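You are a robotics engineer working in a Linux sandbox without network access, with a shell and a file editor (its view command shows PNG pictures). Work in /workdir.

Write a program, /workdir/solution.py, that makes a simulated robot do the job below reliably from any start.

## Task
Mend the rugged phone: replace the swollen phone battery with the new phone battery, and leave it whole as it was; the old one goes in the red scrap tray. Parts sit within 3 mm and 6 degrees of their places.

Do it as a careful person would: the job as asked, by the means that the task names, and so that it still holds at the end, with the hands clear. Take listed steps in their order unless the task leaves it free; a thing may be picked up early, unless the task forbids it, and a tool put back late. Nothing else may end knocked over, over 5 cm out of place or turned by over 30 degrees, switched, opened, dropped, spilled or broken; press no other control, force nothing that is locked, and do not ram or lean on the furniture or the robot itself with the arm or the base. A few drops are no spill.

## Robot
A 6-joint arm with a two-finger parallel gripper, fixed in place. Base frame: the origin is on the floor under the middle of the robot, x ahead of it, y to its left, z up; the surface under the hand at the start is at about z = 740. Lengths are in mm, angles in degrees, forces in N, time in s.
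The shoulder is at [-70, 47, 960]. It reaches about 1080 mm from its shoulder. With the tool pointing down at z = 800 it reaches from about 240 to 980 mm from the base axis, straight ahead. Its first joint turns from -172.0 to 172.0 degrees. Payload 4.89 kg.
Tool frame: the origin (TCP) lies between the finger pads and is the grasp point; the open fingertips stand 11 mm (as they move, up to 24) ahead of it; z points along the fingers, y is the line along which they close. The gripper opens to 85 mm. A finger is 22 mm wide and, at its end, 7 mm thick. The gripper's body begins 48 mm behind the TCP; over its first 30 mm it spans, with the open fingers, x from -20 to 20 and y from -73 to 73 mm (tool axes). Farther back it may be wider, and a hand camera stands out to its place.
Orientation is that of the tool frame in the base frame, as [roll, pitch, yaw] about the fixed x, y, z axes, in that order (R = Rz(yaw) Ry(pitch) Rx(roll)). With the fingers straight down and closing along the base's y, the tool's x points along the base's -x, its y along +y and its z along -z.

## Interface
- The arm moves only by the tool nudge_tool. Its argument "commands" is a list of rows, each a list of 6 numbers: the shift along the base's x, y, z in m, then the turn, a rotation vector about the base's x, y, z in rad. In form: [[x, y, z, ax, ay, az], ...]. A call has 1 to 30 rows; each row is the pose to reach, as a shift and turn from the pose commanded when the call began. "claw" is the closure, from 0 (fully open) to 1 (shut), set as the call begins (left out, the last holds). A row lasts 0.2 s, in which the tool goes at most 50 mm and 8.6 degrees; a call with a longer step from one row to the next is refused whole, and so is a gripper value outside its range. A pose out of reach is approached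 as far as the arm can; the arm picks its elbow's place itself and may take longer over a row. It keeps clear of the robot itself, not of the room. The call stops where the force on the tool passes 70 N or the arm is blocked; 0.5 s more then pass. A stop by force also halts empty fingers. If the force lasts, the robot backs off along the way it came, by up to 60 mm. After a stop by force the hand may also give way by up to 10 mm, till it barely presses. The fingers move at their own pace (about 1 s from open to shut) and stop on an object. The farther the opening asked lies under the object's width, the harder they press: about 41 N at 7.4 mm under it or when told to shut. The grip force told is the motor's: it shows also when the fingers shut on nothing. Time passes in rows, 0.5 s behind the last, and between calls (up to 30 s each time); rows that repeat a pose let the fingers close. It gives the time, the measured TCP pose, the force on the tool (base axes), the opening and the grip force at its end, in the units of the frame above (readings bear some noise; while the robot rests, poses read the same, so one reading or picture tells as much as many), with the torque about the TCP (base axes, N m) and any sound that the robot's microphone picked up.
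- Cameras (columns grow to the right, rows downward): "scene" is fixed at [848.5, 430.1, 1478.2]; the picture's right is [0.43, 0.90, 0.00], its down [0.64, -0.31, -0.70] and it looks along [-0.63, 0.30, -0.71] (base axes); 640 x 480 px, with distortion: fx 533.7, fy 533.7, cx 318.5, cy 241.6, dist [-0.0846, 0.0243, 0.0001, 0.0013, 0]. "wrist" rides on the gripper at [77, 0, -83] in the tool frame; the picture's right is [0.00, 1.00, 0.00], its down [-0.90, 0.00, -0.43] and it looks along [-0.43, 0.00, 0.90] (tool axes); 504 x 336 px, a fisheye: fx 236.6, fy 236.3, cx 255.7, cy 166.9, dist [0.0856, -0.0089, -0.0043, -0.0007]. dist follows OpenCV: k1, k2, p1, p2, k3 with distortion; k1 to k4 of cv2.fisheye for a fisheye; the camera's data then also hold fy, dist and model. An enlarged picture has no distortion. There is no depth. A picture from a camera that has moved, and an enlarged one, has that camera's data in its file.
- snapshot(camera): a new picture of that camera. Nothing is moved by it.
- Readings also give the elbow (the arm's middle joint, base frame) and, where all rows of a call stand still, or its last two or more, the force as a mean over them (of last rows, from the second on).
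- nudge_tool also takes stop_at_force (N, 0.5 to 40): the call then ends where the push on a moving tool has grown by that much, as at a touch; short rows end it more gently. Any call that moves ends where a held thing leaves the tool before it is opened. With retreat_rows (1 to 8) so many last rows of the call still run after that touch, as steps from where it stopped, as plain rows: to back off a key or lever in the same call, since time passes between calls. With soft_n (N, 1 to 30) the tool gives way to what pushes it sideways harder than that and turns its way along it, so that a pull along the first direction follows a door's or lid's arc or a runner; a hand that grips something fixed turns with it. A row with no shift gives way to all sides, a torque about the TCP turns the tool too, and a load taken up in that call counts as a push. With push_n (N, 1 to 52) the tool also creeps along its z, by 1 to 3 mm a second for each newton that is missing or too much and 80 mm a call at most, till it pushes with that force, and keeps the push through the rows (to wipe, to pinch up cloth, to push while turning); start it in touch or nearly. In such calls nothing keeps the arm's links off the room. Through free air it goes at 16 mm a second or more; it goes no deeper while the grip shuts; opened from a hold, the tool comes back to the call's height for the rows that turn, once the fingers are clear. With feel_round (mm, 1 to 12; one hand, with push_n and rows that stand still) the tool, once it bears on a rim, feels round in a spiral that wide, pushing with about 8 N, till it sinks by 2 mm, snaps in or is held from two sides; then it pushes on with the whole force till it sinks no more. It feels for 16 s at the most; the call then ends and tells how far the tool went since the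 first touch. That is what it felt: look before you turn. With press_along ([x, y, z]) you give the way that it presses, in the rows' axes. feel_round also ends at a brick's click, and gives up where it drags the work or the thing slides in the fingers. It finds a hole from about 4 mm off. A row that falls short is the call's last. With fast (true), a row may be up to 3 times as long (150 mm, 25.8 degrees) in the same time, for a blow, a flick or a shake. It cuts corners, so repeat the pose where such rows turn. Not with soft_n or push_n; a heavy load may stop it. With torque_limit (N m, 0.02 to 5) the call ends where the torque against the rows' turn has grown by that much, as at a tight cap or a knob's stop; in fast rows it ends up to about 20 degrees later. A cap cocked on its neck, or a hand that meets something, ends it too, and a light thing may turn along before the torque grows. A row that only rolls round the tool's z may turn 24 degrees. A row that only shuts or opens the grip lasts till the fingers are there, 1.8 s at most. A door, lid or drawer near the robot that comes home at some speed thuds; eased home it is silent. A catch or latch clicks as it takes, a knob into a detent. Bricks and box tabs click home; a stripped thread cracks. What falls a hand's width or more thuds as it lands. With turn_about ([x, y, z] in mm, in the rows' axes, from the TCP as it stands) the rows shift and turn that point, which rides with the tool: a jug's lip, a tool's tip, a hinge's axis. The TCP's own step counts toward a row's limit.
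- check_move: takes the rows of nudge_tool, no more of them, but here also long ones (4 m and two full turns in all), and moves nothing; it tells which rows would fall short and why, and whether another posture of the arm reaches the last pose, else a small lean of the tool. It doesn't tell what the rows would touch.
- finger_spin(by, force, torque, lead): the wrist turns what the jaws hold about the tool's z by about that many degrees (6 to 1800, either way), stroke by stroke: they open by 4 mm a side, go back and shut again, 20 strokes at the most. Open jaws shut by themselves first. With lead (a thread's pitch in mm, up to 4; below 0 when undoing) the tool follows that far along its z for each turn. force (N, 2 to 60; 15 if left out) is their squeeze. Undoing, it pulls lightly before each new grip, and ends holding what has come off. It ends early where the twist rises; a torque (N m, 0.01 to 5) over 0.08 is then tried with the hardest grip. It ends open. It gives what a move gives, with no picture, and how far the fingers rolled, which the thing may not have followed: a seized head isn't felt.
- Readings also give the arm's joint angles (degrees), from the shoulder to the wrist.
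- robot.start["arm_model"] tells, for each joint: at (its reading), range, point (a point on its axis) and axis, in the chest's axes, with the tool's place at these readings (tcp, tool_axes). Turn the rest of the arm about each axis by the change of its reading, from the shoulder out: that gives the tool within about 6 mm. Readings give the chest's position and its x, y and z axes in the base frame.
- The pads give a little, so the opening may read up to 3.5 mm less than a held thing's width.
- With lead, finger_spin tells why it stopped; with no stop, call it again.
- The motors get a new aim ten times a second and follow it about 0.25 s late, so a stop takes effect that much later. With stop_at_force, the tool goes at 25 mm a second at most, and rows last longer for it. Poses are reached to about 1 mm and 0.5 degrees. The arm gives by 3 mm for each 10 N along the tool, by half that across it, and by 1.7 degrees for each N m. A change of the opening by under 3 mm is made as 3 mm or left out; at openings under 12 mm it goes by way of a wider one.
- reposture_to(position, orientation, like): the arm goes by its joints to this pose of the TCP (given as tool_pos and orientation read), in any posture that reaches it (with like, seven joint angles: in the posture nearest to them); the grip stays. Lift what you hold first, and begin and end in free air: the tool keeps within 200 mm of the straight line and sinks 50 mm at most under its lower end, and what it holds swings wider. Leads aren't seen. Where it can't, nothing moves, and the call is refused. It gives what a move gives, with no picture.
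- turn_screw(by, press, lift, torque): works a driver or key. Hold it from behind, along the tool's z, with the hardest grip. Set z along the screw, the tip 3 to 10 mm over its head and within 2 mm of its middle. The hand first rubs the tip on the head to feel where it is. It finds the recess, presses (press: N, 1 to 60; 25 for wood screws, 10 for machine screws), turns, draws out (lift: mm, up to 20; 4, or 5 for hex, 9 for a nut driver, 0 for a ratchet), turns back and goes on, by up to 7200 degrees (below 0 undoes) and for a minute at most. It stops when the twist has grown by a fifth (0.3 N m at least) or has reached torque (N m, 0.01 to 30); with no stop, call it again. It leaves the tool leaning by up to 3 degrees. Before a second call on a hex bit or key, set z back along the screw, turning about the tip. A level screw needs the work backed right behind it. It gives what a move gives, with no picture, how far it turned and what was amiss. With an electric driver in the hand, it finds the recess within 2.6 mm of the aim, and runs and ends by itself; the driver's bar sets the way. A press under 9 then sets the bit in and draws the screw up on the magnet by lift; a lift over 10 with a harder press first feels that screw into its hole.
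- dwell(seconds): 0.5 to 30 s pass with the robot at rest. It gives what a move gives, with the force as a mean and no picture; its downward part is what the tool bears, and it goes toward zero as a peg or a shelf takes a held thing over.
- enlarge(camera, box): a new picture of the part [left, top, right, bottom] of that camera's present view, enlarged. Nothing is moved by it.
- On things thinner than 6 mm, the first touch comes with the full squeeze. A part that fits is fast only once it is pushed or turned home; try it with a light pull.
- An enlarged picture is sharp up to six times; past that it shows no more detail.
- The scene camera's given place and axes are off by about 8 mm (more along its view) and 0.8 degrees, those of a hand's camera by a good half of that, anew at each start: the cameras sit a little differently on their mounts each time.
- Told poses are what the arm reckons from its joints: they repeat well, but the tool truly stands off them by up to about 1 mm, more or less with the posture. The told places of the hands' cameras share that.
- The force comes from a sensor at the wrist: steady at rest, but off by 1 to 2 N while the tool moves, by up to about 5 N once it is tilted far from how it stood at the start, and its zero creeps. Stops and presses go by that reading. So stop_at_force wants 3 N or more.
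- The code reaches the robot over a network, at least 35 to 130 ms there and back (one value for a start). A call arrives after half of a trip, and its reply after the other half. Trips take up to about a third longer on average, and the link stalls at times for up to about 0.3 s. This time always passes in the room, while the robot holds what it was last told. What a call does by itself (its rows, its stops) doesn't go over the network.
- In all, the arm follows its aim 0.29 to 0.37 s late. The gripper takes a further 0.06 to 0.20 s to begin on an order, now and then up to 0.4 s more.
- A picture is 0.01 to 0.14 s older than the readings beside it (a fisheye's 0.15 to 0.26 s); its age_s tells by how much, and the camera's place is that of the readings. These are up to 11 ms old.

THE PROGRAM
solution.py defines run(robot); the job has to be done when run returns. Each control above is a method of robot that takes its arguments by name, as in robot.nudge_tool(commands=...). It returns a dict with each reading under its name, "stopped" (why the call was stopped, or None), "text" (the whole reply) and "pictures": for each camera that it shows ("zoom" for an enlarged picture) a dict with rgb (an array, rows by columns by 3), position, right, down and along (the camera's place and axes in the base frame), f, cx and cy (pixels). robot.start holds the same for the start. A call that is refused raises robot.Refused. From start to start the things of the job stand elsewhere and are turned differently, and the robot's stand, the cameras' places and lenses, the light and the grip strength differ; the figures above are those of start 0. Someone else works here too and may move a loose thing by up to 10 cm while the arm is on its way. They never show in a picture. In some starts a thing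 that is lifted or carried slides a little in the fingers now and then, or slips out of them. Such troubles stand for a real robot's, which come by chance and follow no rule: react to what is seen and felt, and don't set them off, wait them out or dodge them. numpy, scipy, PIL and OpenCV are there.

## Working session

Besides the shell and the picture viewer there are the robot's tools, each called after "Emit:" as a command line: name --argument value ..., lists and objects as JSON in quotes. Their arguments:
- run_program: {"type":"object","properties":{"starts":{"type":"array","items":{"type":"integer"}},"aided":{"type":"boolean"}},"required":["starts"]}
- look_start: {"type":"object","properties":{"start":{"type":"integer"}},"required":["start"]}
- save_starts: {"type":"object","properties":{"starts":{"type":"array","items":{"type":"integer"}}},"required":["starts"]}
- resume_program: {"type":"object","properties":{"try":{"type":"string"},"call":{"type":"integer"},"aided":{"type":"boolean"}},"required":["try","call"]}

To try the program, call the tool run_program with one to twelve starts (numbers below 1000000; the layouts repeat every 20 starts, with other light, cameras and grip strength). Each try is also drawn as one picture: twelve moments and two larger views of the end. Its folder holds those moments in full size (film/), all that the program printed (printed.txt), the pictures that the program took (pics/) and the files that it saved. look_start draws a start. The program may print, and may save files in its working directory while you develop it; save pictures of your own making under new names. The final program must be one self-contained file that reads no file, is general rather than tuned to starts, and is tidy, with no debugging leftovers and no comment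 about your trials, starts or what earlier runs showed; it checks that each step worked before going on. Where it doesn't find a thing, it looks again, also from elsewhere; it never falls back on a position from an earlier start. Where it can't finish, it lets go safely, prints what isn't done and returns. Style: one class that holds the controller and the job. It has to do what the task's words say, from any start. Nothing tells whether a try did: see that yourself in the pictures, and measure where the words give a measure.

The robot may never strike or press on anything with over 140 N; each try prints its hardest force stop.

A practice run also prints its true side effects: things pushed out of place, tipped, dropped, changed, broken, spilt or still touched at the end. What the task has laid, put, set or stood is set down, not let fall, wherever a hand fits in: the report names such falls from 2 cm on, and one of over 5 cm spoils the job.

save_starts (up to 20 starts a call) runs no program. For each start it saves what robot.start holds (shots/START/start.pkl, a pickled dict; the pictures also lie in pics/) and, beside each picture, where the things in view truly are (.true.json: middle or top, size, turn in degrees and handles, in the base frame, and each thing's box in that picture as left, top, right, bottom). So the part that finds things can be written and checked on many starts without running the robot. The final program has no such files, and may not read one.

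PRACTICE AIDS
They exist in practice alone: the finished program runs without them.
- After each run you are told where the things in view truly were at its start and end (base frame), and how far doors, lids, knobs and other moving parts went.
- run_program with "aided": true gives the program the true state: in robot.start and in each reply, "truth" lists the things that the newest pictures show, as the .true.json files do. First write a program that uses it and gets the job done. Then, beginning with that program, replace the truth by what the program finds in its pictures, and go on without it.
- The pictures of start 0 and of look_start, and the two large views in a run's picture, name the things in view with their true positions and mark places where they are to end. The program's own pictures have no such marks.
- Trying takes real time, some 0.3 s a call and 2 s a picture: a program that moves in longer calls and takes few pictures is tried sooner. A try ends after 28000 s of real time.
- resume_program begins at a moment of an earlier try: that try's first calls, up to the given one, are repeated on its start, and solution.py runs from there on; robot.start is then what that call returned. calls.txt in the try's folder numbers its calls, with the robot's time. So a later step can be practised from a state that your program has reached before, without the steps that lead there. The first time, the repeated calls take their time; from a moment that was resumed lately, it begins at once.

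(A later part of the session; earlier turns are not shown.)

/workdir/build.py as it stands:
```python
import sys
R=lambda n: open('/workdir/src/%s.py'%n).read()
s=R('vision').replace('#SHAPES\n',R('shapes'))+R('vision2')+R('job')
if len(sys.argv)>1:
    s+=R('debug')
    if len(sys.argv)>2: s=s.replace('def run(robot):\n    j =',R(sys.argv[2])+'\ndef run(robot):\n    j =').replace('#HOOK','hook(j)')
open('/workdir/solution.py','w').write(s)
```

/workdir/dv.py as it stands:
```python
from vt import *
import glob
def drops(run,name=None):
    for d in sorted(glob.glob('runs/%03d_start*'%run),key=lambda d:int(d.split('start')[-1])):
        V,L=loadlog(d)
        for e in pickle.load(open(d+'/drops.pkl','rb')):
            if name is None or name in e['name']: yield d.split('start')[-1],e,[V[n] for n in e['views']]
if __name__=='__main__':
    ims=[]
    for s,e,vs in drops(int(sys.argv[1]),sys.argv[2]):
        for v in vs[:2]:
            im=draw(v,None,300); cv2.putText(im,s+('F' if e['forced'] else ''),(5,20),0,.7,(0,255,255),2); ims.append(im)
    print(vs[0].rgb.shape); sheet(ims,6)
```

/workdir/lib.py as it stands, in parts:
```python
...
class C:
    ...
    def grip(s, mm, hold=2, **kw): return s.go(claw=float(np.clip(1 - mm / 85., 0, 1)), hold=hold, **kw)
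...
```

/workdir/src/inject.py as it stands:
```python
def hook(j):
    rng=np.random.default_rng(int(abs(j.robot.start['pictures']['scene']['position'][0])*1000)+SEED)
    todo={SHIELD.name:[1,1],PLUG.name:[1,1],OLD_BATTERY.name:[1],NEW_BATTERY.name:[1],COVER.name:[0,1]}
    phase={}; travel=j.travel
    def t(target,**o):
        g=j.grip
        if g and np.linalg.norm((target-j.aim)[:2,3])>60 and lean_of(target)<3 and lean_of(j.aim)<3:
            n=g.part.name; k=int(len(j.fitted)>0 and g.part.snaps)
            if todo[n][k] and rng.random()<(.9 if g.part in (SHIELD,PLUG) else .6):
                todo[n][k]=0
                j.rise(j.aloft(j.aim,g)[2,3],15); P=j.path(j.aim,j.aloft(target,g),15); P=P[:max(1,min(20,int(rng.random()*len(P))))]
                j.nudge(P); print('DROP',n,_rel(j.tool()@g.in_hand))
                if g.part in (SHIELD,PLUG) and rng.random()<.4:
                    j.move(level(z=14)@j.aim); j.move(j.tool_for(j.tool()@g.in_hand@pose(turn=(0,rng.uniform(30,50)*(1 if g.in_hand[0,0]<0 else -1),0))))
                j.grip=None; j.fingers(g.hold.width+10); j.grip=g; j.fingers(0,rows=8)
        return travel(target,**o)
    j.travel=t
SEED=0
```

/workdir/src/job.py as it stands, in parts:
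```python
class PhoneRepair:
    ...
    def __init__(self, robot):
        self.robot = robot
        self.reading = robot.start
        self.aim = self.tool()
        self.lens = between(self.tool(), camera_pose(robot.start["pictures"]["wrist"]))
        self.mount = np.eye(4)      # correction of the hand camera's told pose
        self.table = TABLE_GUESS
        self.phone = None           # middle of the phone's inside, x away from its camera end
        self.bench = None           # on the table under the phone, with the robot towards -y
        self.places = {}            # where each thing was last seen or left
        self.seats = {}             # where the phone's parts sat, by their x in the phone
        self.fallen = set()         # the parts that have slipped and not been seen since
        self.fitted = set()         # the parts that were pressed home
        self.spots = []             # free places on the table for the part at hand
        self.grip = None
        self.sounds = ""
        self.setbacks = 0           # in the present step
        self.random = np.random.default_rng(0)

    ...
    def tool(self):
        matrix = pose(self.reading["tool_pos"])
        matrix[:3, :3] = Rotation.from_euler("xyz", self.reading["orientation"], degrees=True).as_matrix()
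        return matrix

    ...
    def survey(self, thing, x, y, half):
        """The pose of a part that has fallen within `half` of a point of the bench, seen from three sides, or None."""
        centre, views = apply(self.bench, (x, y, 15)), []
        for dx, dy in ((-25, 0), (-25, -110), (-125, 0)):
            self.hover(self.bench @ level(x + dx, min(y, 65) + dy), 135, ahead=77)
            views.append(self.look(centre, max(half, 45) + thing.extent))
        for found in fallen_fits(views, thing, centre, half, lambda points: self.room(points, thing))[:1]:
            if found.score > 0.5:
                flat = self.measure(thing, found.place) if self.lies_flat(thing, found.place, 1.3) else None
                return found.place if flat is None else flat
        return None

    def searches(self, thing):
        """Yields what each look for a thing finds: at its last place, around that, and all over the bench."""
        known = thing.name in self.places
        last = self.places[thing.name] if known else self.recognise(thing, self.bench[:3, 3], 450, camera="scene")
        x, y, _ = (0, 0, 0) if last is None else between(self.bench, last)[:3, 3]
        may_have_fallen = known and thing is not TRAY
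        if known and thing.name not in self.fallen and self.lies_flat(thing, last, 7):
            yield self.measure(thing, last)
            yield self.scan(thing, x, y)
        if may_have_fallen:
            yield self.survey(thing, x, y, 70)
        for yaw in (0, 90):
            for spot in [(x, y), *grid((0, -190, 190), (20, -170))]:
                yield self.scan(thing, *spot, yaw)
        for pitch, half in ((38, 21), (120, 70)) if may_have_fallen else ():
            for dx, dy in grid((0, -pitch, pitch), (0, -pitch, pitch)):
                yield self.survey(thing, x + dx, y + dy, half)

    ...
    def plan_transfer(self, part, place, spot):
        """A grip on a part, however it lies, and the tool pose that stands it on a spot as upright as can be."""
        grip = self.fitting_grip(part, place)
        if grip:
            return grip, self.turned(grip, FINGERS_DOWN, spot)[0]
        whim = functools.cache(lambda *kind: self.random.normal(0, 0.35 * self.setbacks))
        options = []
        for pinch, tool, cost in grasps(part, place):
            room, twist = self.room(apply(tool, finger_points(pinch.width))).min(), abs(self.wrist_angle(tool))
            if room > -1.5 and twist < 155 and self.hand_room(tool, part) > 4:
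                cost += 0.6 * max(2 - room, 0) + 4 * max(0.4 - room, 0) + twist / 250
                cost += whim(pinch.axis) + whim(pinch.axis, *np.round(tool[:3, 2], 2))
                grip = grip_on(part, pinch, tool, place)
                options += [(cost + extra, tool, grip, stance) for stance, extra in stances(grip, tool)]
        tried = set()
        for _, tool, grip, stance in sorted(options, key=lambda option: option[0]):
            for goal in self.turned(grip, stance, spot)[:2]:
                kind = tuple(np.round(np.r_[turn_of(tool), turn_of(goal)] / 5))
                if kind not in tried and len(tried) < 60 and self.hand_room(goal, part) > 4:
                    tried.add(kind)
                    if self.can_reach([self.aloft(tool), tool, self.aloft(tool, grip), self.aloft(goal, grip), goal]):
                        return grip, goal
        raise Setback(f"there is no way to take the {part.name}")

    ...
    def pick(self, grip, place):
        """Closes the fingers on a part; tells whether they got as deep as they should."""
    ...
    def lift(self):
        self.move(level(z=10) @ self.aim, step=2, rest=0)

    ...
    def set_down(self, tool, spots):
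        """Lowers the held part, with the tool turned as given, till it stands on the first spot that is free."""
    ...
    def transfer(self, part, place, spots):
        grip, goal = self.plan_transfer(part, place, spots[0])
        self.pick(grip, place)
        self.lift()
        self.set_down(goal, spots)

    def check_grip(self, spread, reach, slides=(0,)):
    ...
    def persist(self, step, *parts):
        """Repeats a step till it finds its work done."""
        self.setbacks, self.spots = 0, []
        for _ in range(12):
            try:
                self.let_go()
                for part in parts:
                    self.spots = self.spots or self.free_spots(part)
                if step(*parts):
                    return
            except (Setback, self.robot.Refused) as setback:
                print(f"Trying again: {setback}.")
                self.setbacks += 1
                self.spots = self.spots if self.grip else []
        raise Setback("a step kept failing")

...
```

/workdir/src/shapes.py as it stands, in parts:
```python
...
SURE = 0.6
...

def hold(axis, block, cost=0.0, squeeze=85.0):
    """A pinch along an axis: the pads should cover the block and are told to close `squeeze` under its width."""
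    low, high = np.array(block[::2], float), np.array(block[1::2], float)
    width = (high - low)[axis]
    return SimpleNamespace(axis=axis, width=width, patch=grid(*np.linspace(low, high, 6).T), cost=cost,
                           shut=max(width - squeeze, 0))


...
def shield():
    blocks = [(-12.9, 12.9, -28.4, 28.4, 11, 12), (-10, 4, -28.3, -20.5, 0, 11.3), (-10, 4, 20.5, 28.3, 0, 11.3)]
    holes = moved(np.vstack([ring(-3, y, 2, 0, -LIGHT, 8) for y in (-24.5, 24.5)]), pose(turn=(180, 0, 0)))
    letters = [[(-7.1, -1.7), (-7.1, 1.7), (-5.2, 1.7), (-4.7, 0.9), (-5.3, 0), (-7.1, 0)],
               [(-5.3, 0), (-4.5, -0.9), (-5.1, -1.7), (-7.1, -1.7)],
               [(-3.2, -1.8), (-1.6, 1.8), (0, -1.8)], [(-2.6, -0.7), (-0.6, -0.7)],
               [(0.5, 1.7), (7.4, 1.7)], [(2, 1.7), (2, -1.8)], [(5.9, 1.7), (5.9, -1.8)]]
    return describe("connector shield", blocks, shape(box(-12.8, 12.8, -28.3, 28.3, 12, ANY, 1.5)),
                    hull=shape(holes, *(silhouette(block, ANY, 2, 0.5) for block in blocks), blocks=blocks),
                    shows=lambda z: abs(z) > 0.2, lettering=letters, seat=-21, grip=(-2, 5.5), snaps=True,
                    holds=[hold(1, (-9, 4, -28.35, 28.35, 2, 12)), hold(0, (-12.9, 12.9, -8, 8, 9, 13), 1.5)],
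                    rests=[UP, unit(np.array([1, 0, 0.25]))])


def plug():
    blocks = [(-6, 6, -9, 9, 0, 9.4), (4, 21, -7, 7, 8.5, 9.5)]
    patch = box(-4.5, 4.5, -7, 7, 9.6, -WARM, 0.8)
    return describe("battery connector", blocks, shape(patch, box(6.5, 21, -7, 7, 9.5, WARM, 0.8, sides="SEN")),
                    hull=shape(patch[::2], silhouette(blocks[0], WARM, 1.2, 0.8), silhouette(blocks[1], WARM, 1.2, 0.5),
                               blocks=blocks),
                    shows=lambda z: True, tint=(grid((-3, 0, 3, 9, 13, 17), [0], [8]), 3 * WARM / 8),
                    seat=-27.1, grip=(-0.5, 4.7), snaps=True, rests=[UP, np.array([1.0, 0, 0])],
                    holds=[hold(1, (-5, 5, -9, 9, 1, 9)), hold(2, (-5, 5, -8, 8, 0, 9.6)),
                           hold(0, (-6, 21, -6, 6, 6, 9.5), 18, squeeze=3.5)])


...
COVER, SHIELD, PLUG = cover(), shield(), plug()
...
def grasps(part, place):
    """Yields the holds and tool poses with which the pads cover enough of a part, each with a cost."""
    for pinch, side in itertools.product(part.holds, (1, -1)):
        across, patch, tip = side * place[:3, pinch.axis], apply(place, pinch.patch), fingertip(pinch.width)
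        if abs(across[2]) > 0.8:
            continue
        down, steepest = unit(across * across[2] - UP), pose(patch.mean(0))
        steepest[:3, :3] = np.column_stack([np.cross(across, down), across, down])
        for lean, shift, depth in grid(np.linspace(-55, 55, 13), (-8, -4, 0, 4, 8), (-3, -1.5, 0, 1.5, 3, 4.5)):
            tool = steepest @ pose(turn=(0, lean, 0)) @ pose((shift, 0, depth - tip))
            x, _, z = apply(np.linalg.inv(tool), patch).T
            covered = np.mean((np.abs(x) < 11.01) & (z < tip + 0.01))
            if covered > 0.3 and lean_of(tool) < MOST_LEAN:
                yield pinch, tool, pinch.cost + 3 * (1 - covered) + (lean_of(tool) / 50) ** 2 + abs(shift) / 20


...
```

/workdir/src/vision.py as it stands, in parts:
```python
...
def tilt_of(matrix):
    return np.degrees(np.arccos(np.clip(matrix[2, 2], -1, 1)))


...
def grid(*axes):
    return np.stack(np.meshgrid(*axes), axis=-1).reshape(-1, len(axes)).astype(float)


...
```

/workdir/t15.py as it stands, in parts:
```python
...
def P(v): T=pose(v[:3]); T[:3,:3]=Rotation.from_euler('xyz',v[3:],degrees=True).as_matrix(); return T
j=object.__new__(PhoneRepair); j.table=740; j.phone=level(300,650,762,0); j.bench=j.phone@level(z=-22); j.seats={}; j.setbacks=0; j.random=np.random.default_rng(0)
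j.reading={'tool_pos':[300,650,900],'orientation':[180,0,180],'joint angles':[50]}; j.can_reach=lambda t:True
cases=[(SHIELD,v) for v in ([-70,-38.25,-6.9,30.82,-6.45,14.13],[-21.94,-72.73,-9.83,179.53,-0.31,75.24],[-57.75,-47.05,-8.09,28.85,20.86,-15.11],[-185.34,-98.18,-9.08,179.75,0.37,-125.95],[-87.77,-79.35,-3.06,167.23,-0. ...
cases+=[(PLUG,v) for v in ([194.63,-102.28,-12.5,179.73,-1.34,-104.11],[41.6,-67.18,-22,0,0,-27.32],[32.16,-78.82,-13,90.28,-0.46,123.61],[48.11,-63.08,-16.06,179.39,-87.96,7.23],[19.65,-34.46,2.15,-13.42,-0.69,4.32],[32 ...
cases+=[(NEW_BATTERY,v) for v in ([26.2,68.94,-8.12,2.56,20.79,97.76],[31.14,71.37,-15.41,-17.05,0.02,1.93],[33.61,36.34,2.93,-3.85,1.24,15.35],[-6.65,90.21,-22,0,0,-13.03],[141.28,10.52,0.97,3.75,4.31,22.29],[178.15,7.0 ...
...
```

```bash
cd /workdir; for s in 0 4 7; do echo "=== $s"; grep -n -B8 "didn't close" runs/019_start$s/log.txt | cut -c1-200; done; echo; grep -n -m2 -B8 "didn't close" runs/019_start3/log.txt | cut -c1-200
```

```text
=== 0
498-  PLAN 2s battery connector axis 2 grasp [-15.91, 16.98, 37.52, -19.45, 8.65, 82.14] room 2.2 goal [-5.46, -96.94, 15.47, -19.45, 8.65, -1.49] part [-8.95, -109.37, -5.32, 110.6, 20.7, -170.87]
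499-  > pick
500-    #189 t299 [-21.96, 17.1, 65.3, -19.5, 8.8, 82.14] err [-0.0, -0.4, 0.3] F [-0.1, -0.9, 0.3] op 18.5 0.1 j6 -14.3  
501-    #190 t300 [-22.06, 17.2, 55.0, -19.5, 8.8, 82.14] err [-0.1, -0.3, 0.2] F [0.5, -1.0, 0.3] op 18.5 0.0 j6 -14.3  
502-    #191 t302 [-22.06, 17.2, 55.0, -19.5, 8.8, 82.14] err [-0.1, -0.3, 0.2] F [0.0, -0.9, 0.1] op 18.5 0.0 j6 -14.3  
503-    #192 t304 [-16.16, 16.69, 37.7, -19.5, 8.8, 82.14] err [-0.2, -0.3, 0.2] F [0.1, -0.8, 0.4] op 18.5 0.2 j6 -14.7  
504-    #193 t306 [-16.16, 16.69, 37.7, -19.5, 8.8, 82.14] err [-0.2, -0.3, 0.2] F [-0.1, -0.6, 0.4] op 0.0 33.2 j6 -14.7  
505-    #194 t308 [-16.16, 16.69, 37.7, -19.5, 8.8, 82.14] err [-0.2, -0.3, 0.2] F [0.0, -0.6, 0.0] op 18.9 0.0 j6 -14.7  
506:Trying again: the fingers didn't close on the battery connector.
--
1060-  > pick
1061-    #485 t968 [-79.95, -73.65, 58.6, 1.4, -0.0, 106.44] err [-0.2, -0.2, 0.1] F [-0.4, 0.1, 0.7] op 36.0 0.0 j6 -44.2  
1062-    #486 t970 [-80.05, -74.25, 17.7, 1.4, -0.0, 106.44] err [-0.3, -0.8, 0.0] F [-0.3, -0.2, 0.4] op 36.0 0.1 j6 -44.1  
1063-    #487 t971 [-80.05, -74.25, 17.8, 1.4, -0.0, 106.44] err [-0.3, -0.8, 0.1] F [-0.1, -0.3, 0.8] op 36.0 0.1 j6 -44.1  
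1064-    #488 t972 [-79.75, -73.55, 17.9, 1.4, -0.0, 106.44] err [-0.3, -0.7, 0.2] F [-0.1, -0.2, 0.5] op 36.0 0.1 j6 -44.1  
1065-    #489 t974 [-80.75, -73.24, 4.0, 1.4, -0.0, 106.44] err [-0.9, -0.3, 0.2] F [0.0, -0.1, 1.0] op 36.0 0.1 j6 -44.0  
1066-    #490 t977 [-80.75, -73.24, 4.0, 1.4, -0.0, 106.44] err [-0.9, -0.3, 0.2] F [-0.1, 0.1, 0.7] op 23.1 0.1 j6 -44.0  
1067-    #491 t978 [-80.75, -73.24, 3.9, 1.4, -0.0, 106.44] err [-0.9, -0.3, 0.1] F [0.0, -0.2, 0.6] op 36.0 0.2 j6 -44.0  
1068:Trying again: the fingers didn't close on the battery connector.
--
1096-  PLAN 1s battery connector axis 0 grasp [-83.0, -74.13, 3.18, 1.2, 0.0, 106.3] room 1.0 goal [-15.57, -114.02, 3.63, 1.2, 0.0, 90.0] part [-8.4, -113.97, -12.43, -179.68, -1.2, 180.0]
1097-  > pick
1098-    #508 t1017 [-83.15, -74.04, 58.8, 1.3, -0.2, 106.24] err [-0.4, 0.0, 0.4] F [-0.7, 0.0, 0.4] op 36.4 0.0 j6 -43.7  
1099-    #509 t1018 [-83.35, -74.44, 17.0, 1.3, -0.2, 106.14] err [-0.6, -0.4, 0.0] F [0.5, -0.7, 0.5] op 36.4 0.0 j6 -43.6  
1100-    #510 t1020 [-83.25, -74.34, 17.1, 1.2, -0.2, 106.14] err [-0.5, -0.3, 0.1] F [0.2, -0.7, 0.7] op 36.4 0.1 j6 -43.6  
1101-    #511 t1022 [-83.25, -74.44, 3.0, 1.2, -0.2, 106.14] err [-0.2, -0.3, -0.2] F [-0.4, -0.7, 0.6] op 36.4 0.1 j6 -43.6  
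1102-    #512 t1024 [-83.25, -74.44, 3.0, 1.2, -0.2, 106.14] err [-0.2, -0.3, -0.2] F [-0.1, -0.5, 0.6] op 23.1 0.2 j6 -43.6  
1103-    #513 t1026 [-83.25, -74.44, 3.0, 1.2, -0.2, 106.14] err [-0.2, -0.3, -0.2] F [-0.1, -0.6, 0.9] op 36.4 0.1 j6 -43.6  
1104:Trying again: the fingers didn't close on the battery connector.
=== 4
535-  PLAN 2s battery connector axis 1 grasp [0.96, -34.32, 34.11, 3.84, 0.0, 56.8] room 1.9 goal [25.38, -116.0, 8.48, 0.0, 1.97, 0.0] part [24.5, -116.0, -22.0, 0.0, 0.0, -0.0]
536-  > pick
537-    #301 t579 [1.74, -34.53, 59.1, 4.0, -0.1, 56.84] err [0.2, 0.1, -0.3] F [0.1, 0.0, -0.2] op 27.2 0.1 j6 7.3  
538-    #302 t580 [1.24, -34.62, 43.9, 4.0, -0.1, 56.74] err [-0.3, 0.0, 0.1] F [-0.6, -0.3, -0.3] op 27.2 0.0 j6 7.4  
539-    #303 t582 [1.24, -34.62, 44.0, 4.0, -0.1, 56.74] err [-0.3, 0.0, 0.2] F [-0.6, -0.2, -0.5] op 27.2 0.1 j6 7.4  
540-    #304 t583 [0.54, -34.72, 34.3, 4.0, -0.1, 56.74] err [-0.4, -0.4, 0.2] F [-1.3, -0.3, -0.5] op 27.2 0.0 j6 7.5  
541-    #305 t586 [0.94, -34.32, 36.4, 4.0, -0.2, 56.74] err [-0.0, -0.0, 2.3] F [-0.1, -0.6, 4.9] op 0.0 27.8 j6 7.5  
542-    #306 t588 [0.94, -34.42, 36.4, 4.0, -0.1, 56.74] err [-0.0, -0.1, 2.3] F [-0.1, 0.1, -0.5] op 26.9 0.1 j6 7.5  
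543:Trying again: the fingers didn't close on the battery connector.
=== 7
149-    #71 t134 [15.4, -91.24, 16.8, -0.0, 0.1, 46.85] err [-0.6, -0.4, 0.9] F [0.2, 1.3, -0.4] op 66.0 0.2 j6 -3.8  
150-    #72 t135 [15.4, -91.24, 16.9, -0.0, 0.1, 46.85] err [-0.6, -0.4, 1.0] F [0.0, 1.4, -0.6] op 66.0 0.1 j6 -3.8  
151-    #73 t137 [15.4, -91.24, 16.9, -0.0, 0.1, 46.85] err [-1.1, -0.6, 1.0] F [-0.2, 1.4, -0.8] op 66.0 0.0 j6 -3.8  
152-    #74 t138 [15.4, -89.94, 16.5, -0.0, 0.1, 46.85] err [-0.2, -0.9, 0.6] F [-0.5, 0.9, -0.5] op 66.0 0.1 j6 -3.7  
153-    #75 t140 [14.6, -90.64, 16.7, -0.0, 0.1, 46.85] err [-0.4, -0.3, 0.8] F [0.2, 0.6, 0.1] op 66.0 0.1 j6 -3.7  
154-    #76 t142 [14.9, -90.44, 0.7, -0.0, 0.1, 46.85] err [-0.2, -0.6, 0.8] F [-0.5, 0.7, 0.8] op 66.0 0.1 j6 -3.7  
155-    #77 t144 [14.7, -90.34, 1.3, -0.0, 0.1, 46.85] err [-0.1, -0.4, 1.4] F [-0.9, 0.3, 3.0] op 0.0 32.1 j6 -3.7  
156-    #78 t147 [14.8, -90.44, 0.5, -0.0, 0.1, 46.85] err [-0.2, -0.5, 0.6] F [-0.1, 0.2, -0.6] op 65.7 0.2 j6 -3.7  
157:Trying again: the fingers didn't close on the connector shield.

147-  PLAN 1s connector shield axis 0 grasp [-60.01, -82.66, 2.35, 0.41, 0.0, 83.22] room 0.5 goal [120.13, -119.95, 3.07, 0.41, 0.0, 90.0] part [120.04, -120.06, -9.64, 179.45, -0.41, 180.0]
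148-  > pick
149-    #71 t130 [-60.64, -82.38, 58.1, 0.6, 0.1, 83.2] err [-0.8, 0.3, -0.1] F [-0.7, -0.2, 0.9] op 34.6 0.1 j6 -20.8  
150-    #72 t131 [-60.34, -82.28, 19.7, 0.6, 0.1, 83.1] err [-0.5, 0.4, 0.1] F [0.0, 0.2, 1.2] op 34.6 0.1 j6 -20.7  
151-    #73 t133 [-60.34, -82.38, 19.7, 0.6, 0.1, 83.1] err [-0.5, 0.3, 0.1] F [0.1, 0.2, 1.3] op 34.6 0.1 j6 -20.7  
152-    #74 t135 [-60.24, -82.18, 2.3, 0.6, 0.1, 83.1] err [-0.2, 0.5, -0.0] F [-0.6, 0.3, 1.8] op 34.6 0.1 j6 -20.7  
153-    #75 t136 [-60.24, -82.28, 3.1, 0.6, 0.1, 83.1] err [0.0, 0.0, 0.0] F [-0.7, -0.4, 2.9] op 0.0 19.5 j6 -20.7 stopped in row 2: the held thing left the tool; the commanded pose is now the measur
154-    #76 t138 [-60.24, -82.28, 3.1, 0.6, 0.1, 83.1] err [0.0, 0.0, 0.0] F [-0.7, 0.3, 0.8] op 34.6 0.1 j6 -20.7  
155:Trying again: the fingers didn't close on the connector shield.
--
171-  PLAN 1s connector shield axis 0 grasp [-69.83, -82.47, 2.75, 0.09, 0.0, 82.98] room 1.0 goal [-125.97, -119.98, 2.86, 0.09, 0.0, 90.0] part [-125.99, -120.03, -9.85, 179.74, -0.09, 180.0]
172-  > pick
173-    #87 t172 [-70.24, -82.9, 57.7, 0.1, 0.3, 82.9] err [-0.4, -0.4, -0.3] F [0.1, -0.5, 0.7] op 34.3 0.0 j6 -19.2  
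174-    #88 t173 [-70.14, -82.5, 20.0, 0.1, 0.2, 82.8] err [-0.3, -0.0, 0.1] F [-0.4, 0.1, 1.0] op 34.3 0.1 j6 -19.0  
175-    #89 t174 [-70.14, -82.5, 20.0, 0.1, 0.3, 82.8] err [-0.3, -0.0, 0.1] F [-0.5, 0.2, 1.0] op 34.3 0.0 j6 -19.0  
176-    #90 t176 [-70.34, -82.8, 2.6, 0.1, 0.3, 82.8] err [-0.5, -0.3, -0.1] F [-0.4, -0.3, 0.8] op 34.3 0.0 j6 -19.0  
177-    #91 t179 [-70.44, -82.8, 3.0, 0.1, 0.2, 82.8] err [-0.6, -0.3, 0.3] F [-0.3, -0.1, 2.0] op 0.0 20.0 j6 -19.0  
178-    #92 t181 [-70.44, -82.8, 3.0, 0.1, 0.2, 82.8] err [-0.6, -0.3, 0.3] F [0.2, 0.5, 0.9] op 34.6 0.1 j6 -19.0  
179:Trying again: the fingers didn't close on the connector shield.
```

```bash
cd /workdir; cat show.py; sed -n 470,498p runs/019_start0/log.txt | cut -c1-200; grep -n "fallen" runs/019_start0/log.txt | head -5; grep -n "fallen" -A1 runs/019_start4/log.txt | cut -c1-200
```

```text
from vt import *
V,L=loadlog(sys.argv[1]); ims=[]
for n in map(int,sys.argv[2:]):
    es=[e for e in L if n in e['ns']]; r=None
    if es:
        e=max(es,key=lambda e:e['score'])
        for k,c in zip(e['ns'],e['cameras']): V[k].camera=c
        r=fit([V[k] for k in e['ns']],getattr(NAMED[e['name']],e['kind']),e['guess'],e['spread'],e['reach']); print(n,e['name'],r.score,p6(between(e['phone'],r.place)) if e['phone'] is not None else p6(r.place))
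    im=draw(V[n],r,500); cv2.putText(im,str(n),(5,20),0,.7,(0,255,255),2); ims.append(im)
sheet(ims,min(3,len(ims)))
    #169 t241 [-27.48, 0.3, 28.9, -0.1, 0.1, -0.06] err [-0.1, -0.1, 0.2] F [-0.2, 0.7, 0.1] op 26.8 0.0 j6 61.7  
    #170 t244 [-27.48, 0.0, 29.0, -0.1, 0.1, -0.06] err [-0.1, -0.4, 0.3] F [-0.4, -1.5, -0.2] op 17.9 40.8 j6 61.7  
    #171 t246 [-27.48, 0.2, 38.5, -0.1, 0.1, -0.06] err [-0.1, -0.2, -0.2] F [0.4, 0.3, -0.9] op 17.9 41.2 j6 61.7  heard: pop
  > set_down
    #172 t246 [-27.48, 0.1, 47.5, -0.1, 0.1, -0.06] err [-0.1, -0.3, -0.5] F [-0.1, 0.8, 0.0] op 17.9 40.7 j6 61.7  
    #173 t248 [-25.33, -57.3, 47.9, -0.0, 0.1, -0.06] err [0.4, -0.5, -0.1] F [-0.3, 1.1, 0.0] op 17.9 40.7 j6 59.2  
DROP battery connector [-24.71, -57.3, 18.9, 0.1, -0.0, -0.03]
    #174 t249 [-26.03, -56.9, 62.3, -0.1, 0.1, -0.06] err [-0.3, -0.1, 0.3] F [0.1, -0.1, -0.1] op 17.9 40.3 j6 59.3  
    #175 t252 [-7.53, -56.92, 56.1, 0.1, 39.4, 0.34] err [-0.0, -0.0, -0.0] F [1.2, 1.6, -1.4] op 17.9 40.7 j6 40.3  
    #176 t254 [-7.53, -56.92, 56.1, 0.1, 39.4, 0.34] err [-0.0, -0.0, -0.0] F [1.3, 1.7, -1.4] op 27.9 0.0 j6 40.3  
    #177 t259 [-7.53, -56.92, 56.1, 0.1, 39.4, 0.34] err [-0.0, -0.0, -0.0] F [1.3, 1.6, -1.2] op 26.0 0.0 j6 40.3  
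    #178 t259 [-7.53, -56.92, 56.1, 0.1, 39.4, 0.34] err [-0.0, -0.0, -0.0] F [1.3, 1.6, -1.2] op 26.0 0.0 j6 40.3  
Trying again: the battery connector slipped out of the fingers.
  > free_spots battery connector
    #179 t260 [-7.33, -56.92, 59.1, 0.1, 39.4, 0.34] err [0.2, -0.0, -0.5] F [1.3, 1.5, -1.5] op 26.0 0.1 j6 40.3  
    #180 t262 [19.35, -180.14, 238.1, -0.1, 0.2, 0.04] err [-0.7, -0.1, 0.1] F [0.5, -0.1, 0.1] op 85.2 0.1 j6 49.0  
  SPOTS [[-16.0, -106.0], [32.0, -142.0], [78.0, -102.0]]
  > observe battery connector
  > survey battery connector
    #182 t264 [26.17, -56.95, 112.7, -0.2, 0.2, 0.04] err [-0.4, 0.0, -0.3] F [0.2, 0.6, 0.2] op 85.2 0.1 j6 55.4  
    #184 t266 [26.86, -167.05, 112.3, -0.2, 0.2, 0.04] err [0.3, -0.1, -0.7] F [-0.1, 0.1, -0.7] op 85.2 0.0 j6 49.3  
    #186 t268 [-73.73, -57.15, 112.6, -0.2, 0.2, 0.04] err [-0.3, -0.2, -0.4] F [0.3, 0.1, 0.1] op 85.2 0.0 j6 62.8  
      fallen 25s [82, 83, 84]
      fit battery connector hull pic [82, 83, 84] 10 score 0.54 [-3.95, 12.13, 16.73, 110.6, 20.7, -87.25]
  SURVEY battery connector [-3.95, 12.13, 16.73, 110.6, 20.7, -87.25]
  > plan_transfer battery connector
  > can_reach
  REACH True
  PLAN 2s battery connector axis 2 grasp [-15.91, 16.98, 37.52, -19.45, 8.65, 82.14] room 2.2 goal [-5.46, -96.94, 15.47, -19.45, 8.65, -1.49] part [-8.95, -109.37, -5.32, 110.6, 20.7, -170.87]
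137:      fallen 24s [16, 17, 18]
418:      fallen 15s [75, 76, 77]
492:      fallen 25s [82, 83, 84]
516:      fallen 26s [86, 87, 88]
695:      fallen 17s [126, 127, 128]
183:      fallen 22s [19, 20, 21]
184-      fit battery connector hull pic [19, 20, 21] 10 score 0.83 [-34.33, -26.69, 10.62, 166.2, -2.3, 94.94]
--
211:      fallen 25s [22, 23, 24]
212-      fit battery connector hull pic [22, 23, 24] 10 score 0.88 [25.23, -117.21, -13.73, 179.68, -3.23, 0.14]
--
243:      fallen 21s [25, 26, 27]
244-      fit battery connector hull pic [25, 26, 27] 10 score 0.91 [23.3, -116.42, -17.0, 37.83, -89.24, 139.19]
--
272:      fallen 25s [28, 29, 30]
273-      fit battery connector hull pic [28, 29, 30] 10 score 0.99 [37.4, -116.13, -22.77, 0.04, -0.73, -179.47]
--
410:      fallen 15s [49, 50, 51]
411-      fit new battery hull pic [49, 50, 51] 10 score 0.93 [0.77, 8.23, 2.16, 2.15, 2.77, -8.02]
--
529:      fallen 25s [60, 61, 62]
530-      fit battery connector hull pic [60, 61, 62] 10 score 0.94 [-0.65, -33.06, 3.68, 3.84, -1.97, 56.66]
--
578:      fallen 22s [68, 69, 70]
579-      fit battery connector hull pic [68, 69, 70] 10 score 0.86 [-8.74, -32.92, 3.2, 2.24, -4.93, 47.87]
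--
695:      fallen 22s [79, 80, 81]
696-      fit connector shield hull pic [79, 80, 81] 10 score 0.29 [17.93, -7.94, 22.46, -15.71, 1.48, -91.11]
--
964:      fallen 21s [136, 137, 138]
965-      fit connector shield hull pic [136, 137, 138] 10 score 0.85 [-13.91, -13.75, 7.04, 8.47, 2.85, -12.52]
```

```bash
cd /workdir; python3 show.py 19:0 82 83 84 16 17 18
```

```text
82 battery connector 0.5278947368421052 [ -3.93  12.14  16.72 110.58  20.74 -87.31]
83 battery connector 0.5278947368421052 [ -3.93  12.14  16.72 110.58  20.74 -87.31]
84 battery connector 0.5278947368421052 [ -3.93  12.14  16.72 110.58  20.74 -87.31]
16 connector shield 0.3568639466854242 [-46.81 -40.33  11.51  78.31  64.69 -21.41]
17 connector shield 0.3568639466854242 [-46.81 -40.33  11.51  78.31  64.69 -21.41]
18 connector shield 0.3568639466854242 [-46.81 -40.33  11.51  78.31  64.69 -21.41]
```

View /workdir/v/m.png

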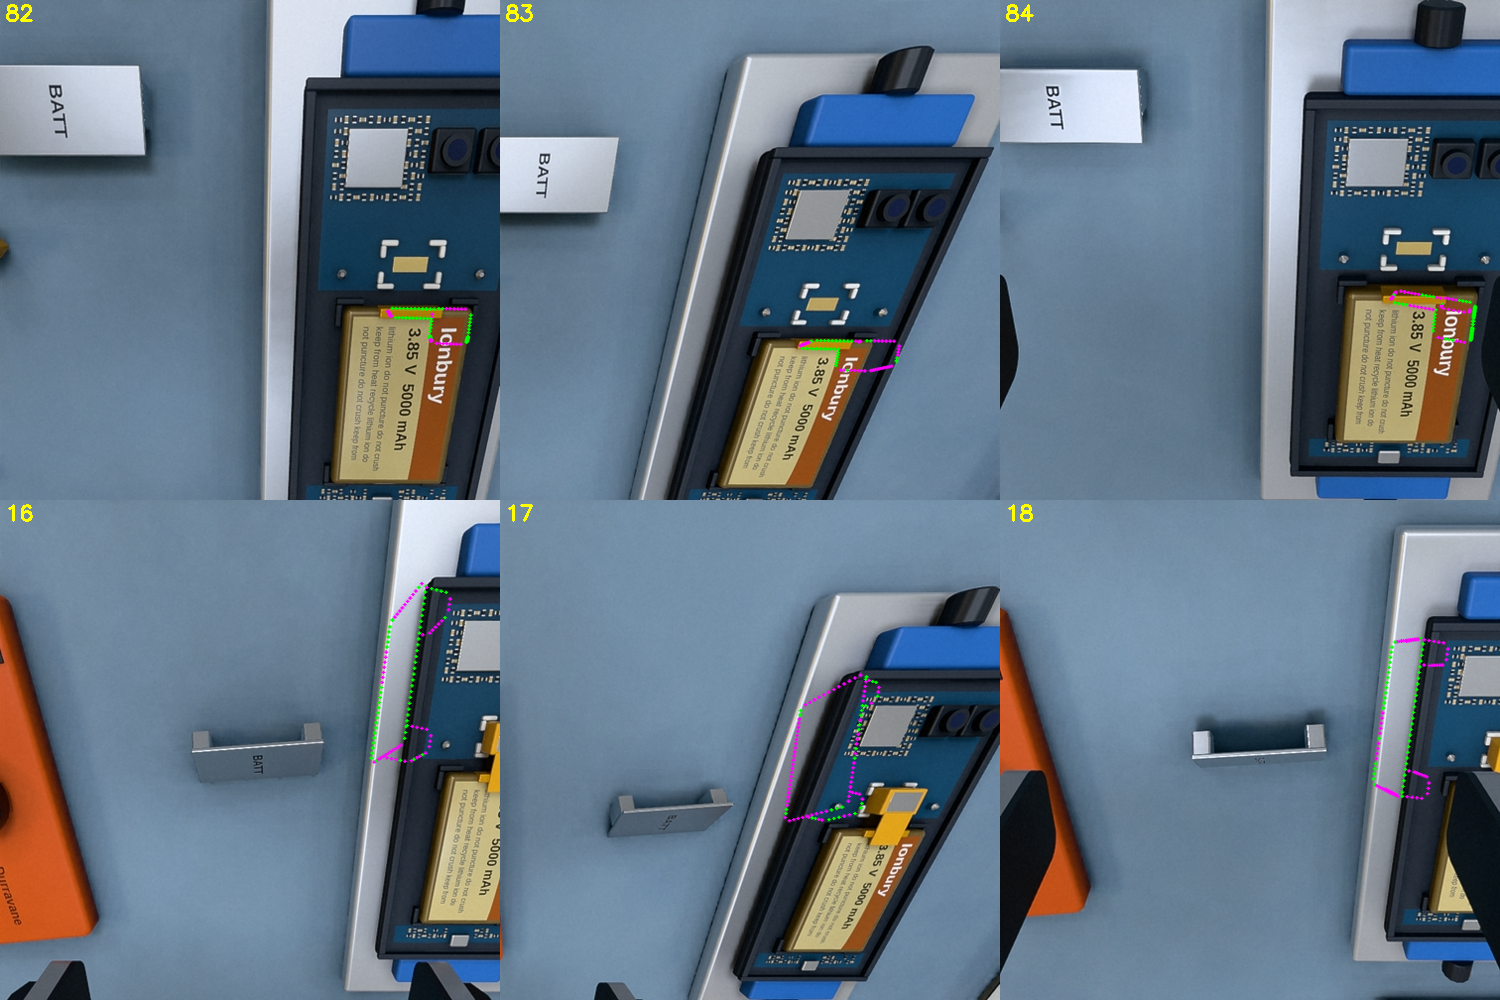

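```bash
cd /workdir; grep -h -A1 "fallen" runs/018*/log.txt runs/019*/log.txt | grep "fit " | sed 's/.*fit \(.*\) hull.*score \([0-9.]*\).*/\1 \2/' | sort | awk '{k=$1" "$2; a[k]=a[k]" "$3} END{for(k in a) print k":"a[k]}'; cat t9.py; nproc
```

```text
battery connector: 0.00 0.00 0.00 0.20 0.30 0.31 0.34 0.38 0.41 0.42 0.42 0.43 0.43 0.54 0.73 0.76 0.77 0.81 0.83 0.85 0.86 0.87 0.88 0.90 0.91 0.91 0.92 0.94 0.94 0.94 0.96 0.96 0.96 0.96 0.97 0.99 1.00 1.00 1.00
connector shield: 0.18 0.29 0.59 0.79 0.83 0.84 0.84 0.85 0.85 0.86 0.86 0.86 0.87 0.87 0.87 0.88 0.89 0.91 0.93 0.93 0.94 0.95 0.95 1.00
fit back: cover cover cover
swollen battery: 0.81 0.83
new battery: 0.88 0.93 0.97
from dv import *
from multiprocessing import Pool
def one(a):
    s,e,vs=a; th=NAMED[e['name']]; t=time.time()
    room=lambda P: np.min([P[...,2]-e['table'],distance_to(JIG,e['phone']@level(z=-22),P),distance_to(TRAY,e['tray'],P)],axis=0)
    F=fallen_fits(vs,th,np.r_[e['drop'][:2,3],e['table']+15],70,room); t=time.time()-t
    if not F: return s+' none',[draw(v,None,300) for v in vs[:2]]
    r=F[0]; o=next((f for f in F if np.linalg.norm(turn_of(between(r.place,f.place)))>15 or np.linalg.norm(between(r.place,f.place)[:3,3])>6),None)
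    txt='%3s %.1fs score %.2f n %d low %.1f %s | next %s'%(s,t,r.score,r.count,apply(r.place,th.corners)[:,2].min()-e['table'],p6(between(e['phone'],r.place)),'%.2f n %d %s'%(o.score,o.count,p6(between(r.place,o.place)).round()) if o else '')
    ims=[draw(v,r,300,(apply(r.place,th.middle),th.extent+10)) for v in vs[:2]]
    for im in ims: cv2.putText(im,s,(5,20),0,.7,(0,255,255),2)
    return txt,ims
with Pool(2) as p: R=p.map(one,list(drops(int(sys.argv[1]),sys.argv[2])))
for t,_ in R: print(t)
sheet([i for _,ims in R for i in ims],6)
2
```

```bash
cd /workdir; python3 - <<'E'
import re
def sub(f,a,b):
    s=open(f).read(); assert s.count(a)==1,(f,a,s.count(a)); open(f,'w').write(s.replace(a,b))
S='src/shapes.py'; J='src/job.py'
sub(S,'''def hold(axis, block, cost=0.0, squeeze=85.0):
    """A pinch along an axis: the pads should cover the block and are told to close `squeeze` under its width."""
''','''def hold(axis, block, cost=0.0, squeeze=85.0, tilts=(0, 180)):
    """A pinch along an axis: the pads should cover the block and are told to close `squeeze` under its width.
    It serves only for a part whose tilt lies between `tilts`."""
''')
sub(S,'''patch=grid(*np.linspace(low, high, 6).T), cost=cost,
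''','''patch=grid(*np.linspace(low, high, 6).T), cost=cost, tilts=tilts,
''')
sub(S,'''                    holds=[hold(1, (-9, 4, -28.35, 28.35, 2, 12)), hold(0, (-12.9, 12.9, -8, 8, 9, 13), 1.5)],
''','''                    holds=[hold(1, (-9, 4, -28.35, 28.35, 2, 12)), hold(0, (-12.9, 12.9, -8, 8, 7, 11), 1.5, tilts=(0, 70)),
                           *(hold(0, (-10, 4, y - 3, y + 3, 1, 8), 2, tilts=(110, 180)) for y in (-24.5, 24.5))],
''')
sub(S,'''                           hold(0, (-6, 21, -6, 6, 6, 9.5), 18, squeeze=3.5)])
''','''                           hold(0, (-6, 6, -7, 7, 1, 7), 3, tilts=(140, 180)),
                           hold(0, (-6, 21, -6, 6, 5, 8.5), 18, squeeze=3.5, tilts=(0, 110))])
''')
sub(S,'''        if abs(across[2]) > 0.8:
''','''        if abs(across[2]) > 0.8 or not pinch.tilts[0] <= tilt_of(place) <= pinch.tilts[1]:
''')
sub(J,'''        self.setbacks = 0           # in the present step
''','''        self.failures = []          # the holds that have failed in the present step
''')
sub(J,'''self.random.normal(0, 0.35 * self.setbacks))''','''self.random.normal(0, 0.35 * len(self.failures)))''')
sub(J,'''                cost += whim(pinch.axis) + whim(pinch.axis, *np.round(tool[:3, 2], 2))
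''','''                cost += 2 * sum(failed is pinch for failed in self.failures) + whim(id(pinch), *np.round(tool[:3, 2], 2))
''')
sub(J,'''        self.pick(grip, place)
        self.lift()
        self.set_down(goal, spots)
''','''        self.failures.append(grip.hold)
        self.pick(grip, place)
        self.lift()
        self.set_down(goal, spots)
        self.failures.pop()
''')
sub(J,'''        self.setbacks, self.spots = 0, []
''','''        self.failures, self.spots = [], []
''')
sub(J,'''                self.setbacks += 1
''','')
sub(J,'''            if found.score > 0.5:
''','''            if found.score > (0.5 if thing.lettering else SURE):
''')
sub(J,'''        if may_have_fallen:
            yield self.survey(thing, x, y, 70)
''','''        for half in (70, 25) if may_have_fallen else ():
            yield self.survey(thing, x, y, half)
''')
sub(J,'''        for pitch, half in ((38, 21), (120, 70)) if may_have_fallen else ():
            for dx, dy in grid((0, -pitch, pitch), (0, -pitch, pitch)):
''','''        for pitch, half in ((110, 65), (45, 25)) if may_have_fallen else ():
            for dx, dy in grid((0, -pitch, pitch), (0, -pitch, pitch))[1:]:
''')
sub('t15.py','j.setbacks=0','j.failures=[]')
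sub('t15.py','cases=[(SHIELD,v) for v in (','cases=[(SHIELD,v) for v in ([-60.11, -82.76, -10.36, 179.45, -0.41, 173.22],')
sub('t15.py','cases+=[(PLUG,v) for v in (','cases+=[(PLUG,v) for v in ([-73.27, -71.36, -12.3, -179.07, -1.4, -163.41],[-0.65, -33.06, 3.68, 3.84, -1.97, 56.66],')
E
python3 build.py d inject; python3 t15.py
```

```text
connector [-60 -83 -10 179   0 173] 2.3s ax 0 cov 1.00 room 1.9 grasp [ 0.  0. 83.] goal [ 0.  0. 90.] up [ 0.01  0.01 -1.  ] fall 0.0
connector [-70 -38  -7  31  -6  14] 2.4s ax 1 cov 0.39 room 1.9 grasp [31. -0. 18.] goal [0. 7. 0.] up [0. 0. 1.] fall 0.0
connector [-22 -73 -10 180   0  75] 2.3s ax 1 cov 0.78 room 1.8 grasp [-0. -0. 75.] goal [-0. -0.  0.] up [ 0.01  0.01 -1.  ] fall 0.0
connector [-58 -47  -8  29  21 -15] 1.4s ax 1 cov 0.64 room 1.4 grasp [ 27.   0. -26.] goal [  0. -24.  -0.] up [-0.  0.  1.] fall 0.0
connector [-185  -98   -9  180    0 -126] 2.9s ax 1 cov 0.39 room 2.2 grasp [  0. -37.  54.] goal [ 0. 52.  0.] up [ 1.    0.   -0.03] fall 0.3
connector [-88 -79  -3 167  -1 178] 3.7s ax 1 cov 0.42 room 0.4 grasp [ 16. -36. -12.] goal [ 0. 51.  0.] up [ 1.    0.   -0.03] fall 0.1
connector [-41 -67  -2  47 -51 -62] 1.6s ax 1 cov 0.39 room 2.1 grasp [ 28.  -8. -27.] goal [ 0. 52.  0.] up [0. 0. 1.] fall 0.7
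connector [-159  -89  -12    0  -74  -15] 1.6s ax 1 cov 0.53 room 2.1 grasp [  0. -37. -15.] goal [ 0. 37.  0.] up [-0.  0.  1.] fall 0.0
connector [ -25 -115  -10  180    0    0] 3.0s ax 1 cov 0.39 room 2.0 grasp [  0. -37. 180.] goal [ 0. 51.  0.] up [ 1.    0.   -0.03] fall 0.2
battery c [ -73  -71  -12 -179   -1 -163] 1.2s ax 1 cov 0.33 room -0.5 grasp [   2.   55. -162.] goal [  0. -34.  -0.] up [ 1. -0.  0.] fall 1.1
battery c [ -1 -33   4   4  -2  57] 2.1s ax 1 cov 0.67 room 1.7 grasp [ 4. -9. 56.] goal [ 0. -7. -0.] up [-0.  0.  1.] fall 0.0
battery c [ 195 -102  -12  180   -1 -104] 2.5s ax 1 cov 0.33 room 2.2 grasp [  0. -18.  76.] goal [ 0. 54.  0.] up [ 0.96  0.   -0.28] fall 1.1
battery c [ 42 -67 -22   0   0 -27] 2.4s ax 0 cov 1.00 room 0.7 grasp [ 0. -9. 63.] goal [ 0. -9. 90.] up [-0.  0.  1.] fall 0.0
battery c [ 32 -79 -13  90   0 124] 5.1s ax 2 cov 0.61 room 2.2 grasp [  0.  46. 124.] goal [  0. -28. -90.] up [ 0.96  0.28 -0.  ] fall 0.1
battery c [ 48 -63 -16 179 -88   7] 2.4s ax 2 cov 0.69 room 1.6 grasp [ 2. -0. 97.] goal [ 0. -0. 90.] up [ 1. -0. -0.] fall 0.0
battery c [ 20 -34   2 -13  -1   4] 2.3s ax 1 cov 0.50 room 2.2 grasp [-13.   0.   4.] goal [0. 1. 0.] up [-0.  0.  1.] fall 0.0
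battery c [  32  -75  -12 -179   -2 -149] 1.5s ax 1 cov 0.33 room 0.8 grasp [ -1. -18.  31.] goal [ 0. 54.  0.] up [ 0.96  0.   -0.28] fall 0.0
battery c [  -3  -69  -13   91    0 -161] 1.7s ax 2 cov 0.33 room -0.9 grasp [ -1. -37.  19.] goal [ 0. 53. 90.] up [ 1. -0.  0.] fall 1.0
battery c [ -25 -115  -16    0  -90    0] 2.0s ax 1 cov 0.36 room 2.2 grasp [  0. -28.   0.] goal [ 0. 46.  0.] up [0.28 0.   0.96] fall 0.5
battery c [ -25 -115  -16    0  -90   90] 2.1s ax 1 cov 0.36 room 2.2 grasp [  0. -28.  90.] goal [ 0. 46.  0.] up [0.28 0.   0.96] fall 0.5
battery c [ -25 -115  -12  180    0    0] 2.0s ax 1 cov 0.36 room 2.1 grasp [-0. 55. -0.] goal [  0. -19.  -0.] up [ 0.96 -0.   -0.28] fall 0.0
battery c [ 20   5  10 180   0  30] 1.7s ax 1 cov 0.36 room 2.1 grasp [-0. 55. 30.] goal [  0. -19.  -0.] up [ 0.96 -0.   -0.28] fall 0.0
battery c [20  5  9 90  0 30] 2.3s ax 2 cov 0.50 room 2.2 grasp [-0. 55. 30.] goal [  0. -27.  90.] up [ 0.99  0.14 -0.  ] fall 0.0
new batte [26 69 -8  3 21 98] 1.3s ax 1 cov 1.00 room 2.2 grasp [ 3. 18. 98.] goal [ 0. -2. -0.] up [-0.  0.  1.] fall 0.5
new batte [ 31  71 -15 -17   0   2] 1.3s ax 0 cov 1.00 room 2.2 grasp [ 0. 18. 92.] goal [ 0.  1. 90.] up [-0. -0.  1.] fall 0.2
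new batte [34 36  3 -4  1 15] 1.7s ax 1 cov 1.00 room 2.2 grasp [-4.  0. 15.] goal [ 0. -1. -0.] up [0. 0. 1.] fall 0.2
new batte [ -7  90 -22   0   0 -13] 0.0s ax 1 cov 1.00 room 1.0 grasp [ -0.  -0. -13.] goal [ 0. -0.  0.] up [ 0. -0.  1.] fall 0.0
new batte [141  11   1   4   4  22] 1.8s ax 0 cov 1.00 room 2.2 grasp [  4.  -0. 112.] goal [ 0.  4. 90.] up [-0. -0.  1.] fall 0.7
new batte [178   7  -7  -2  18   0] 0.9s ax 1 cov 1.00 room 2.2 grasp [-2. 18. -0.] goal [0. 0. 0.] up [-0.  0.  1.] fall 0.0
new batte [-13  14   3   3   0 -11] 2.4s ax 1 cov 1.00 room 1.3 grasp [  3.   0. -11.] goal [ 0. -0. -0.] up [0. 0. 1.] fall 0.0
back cove [-130   31   -8  -23    0   25] 2.2s ax 1 cov 1.00 room 1.5 grasp [-23.   0.  26.] goal [ 0. -0. -0.] up [-0.  0.  1.] fall 0.0
back cove [-171   48  -10  -20    0    7] 1.3s ax 1 cov 1.00 room 1.5 grasp [-20.   0.   7.] goal [ 0. -0. -0.] up [-0.  0.  1.] fall 0.0
back cove [-49  20   8   3   4   2] 1.4s ax 1 cov 0.83 room 2.2 grasp [3. 0. 2.] goal [ 0. -4. -0.] up [-0.  0.  1.] fall 0.0
```

```bash
cd /workdir; sed -i 's/^SEED=0/SEED=1/' src/inject.py; sed -i 's/for _ in range(12):/for _ in range(16):/' src/job.py; python3 build.py d inject
```

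```text
(no output)
```

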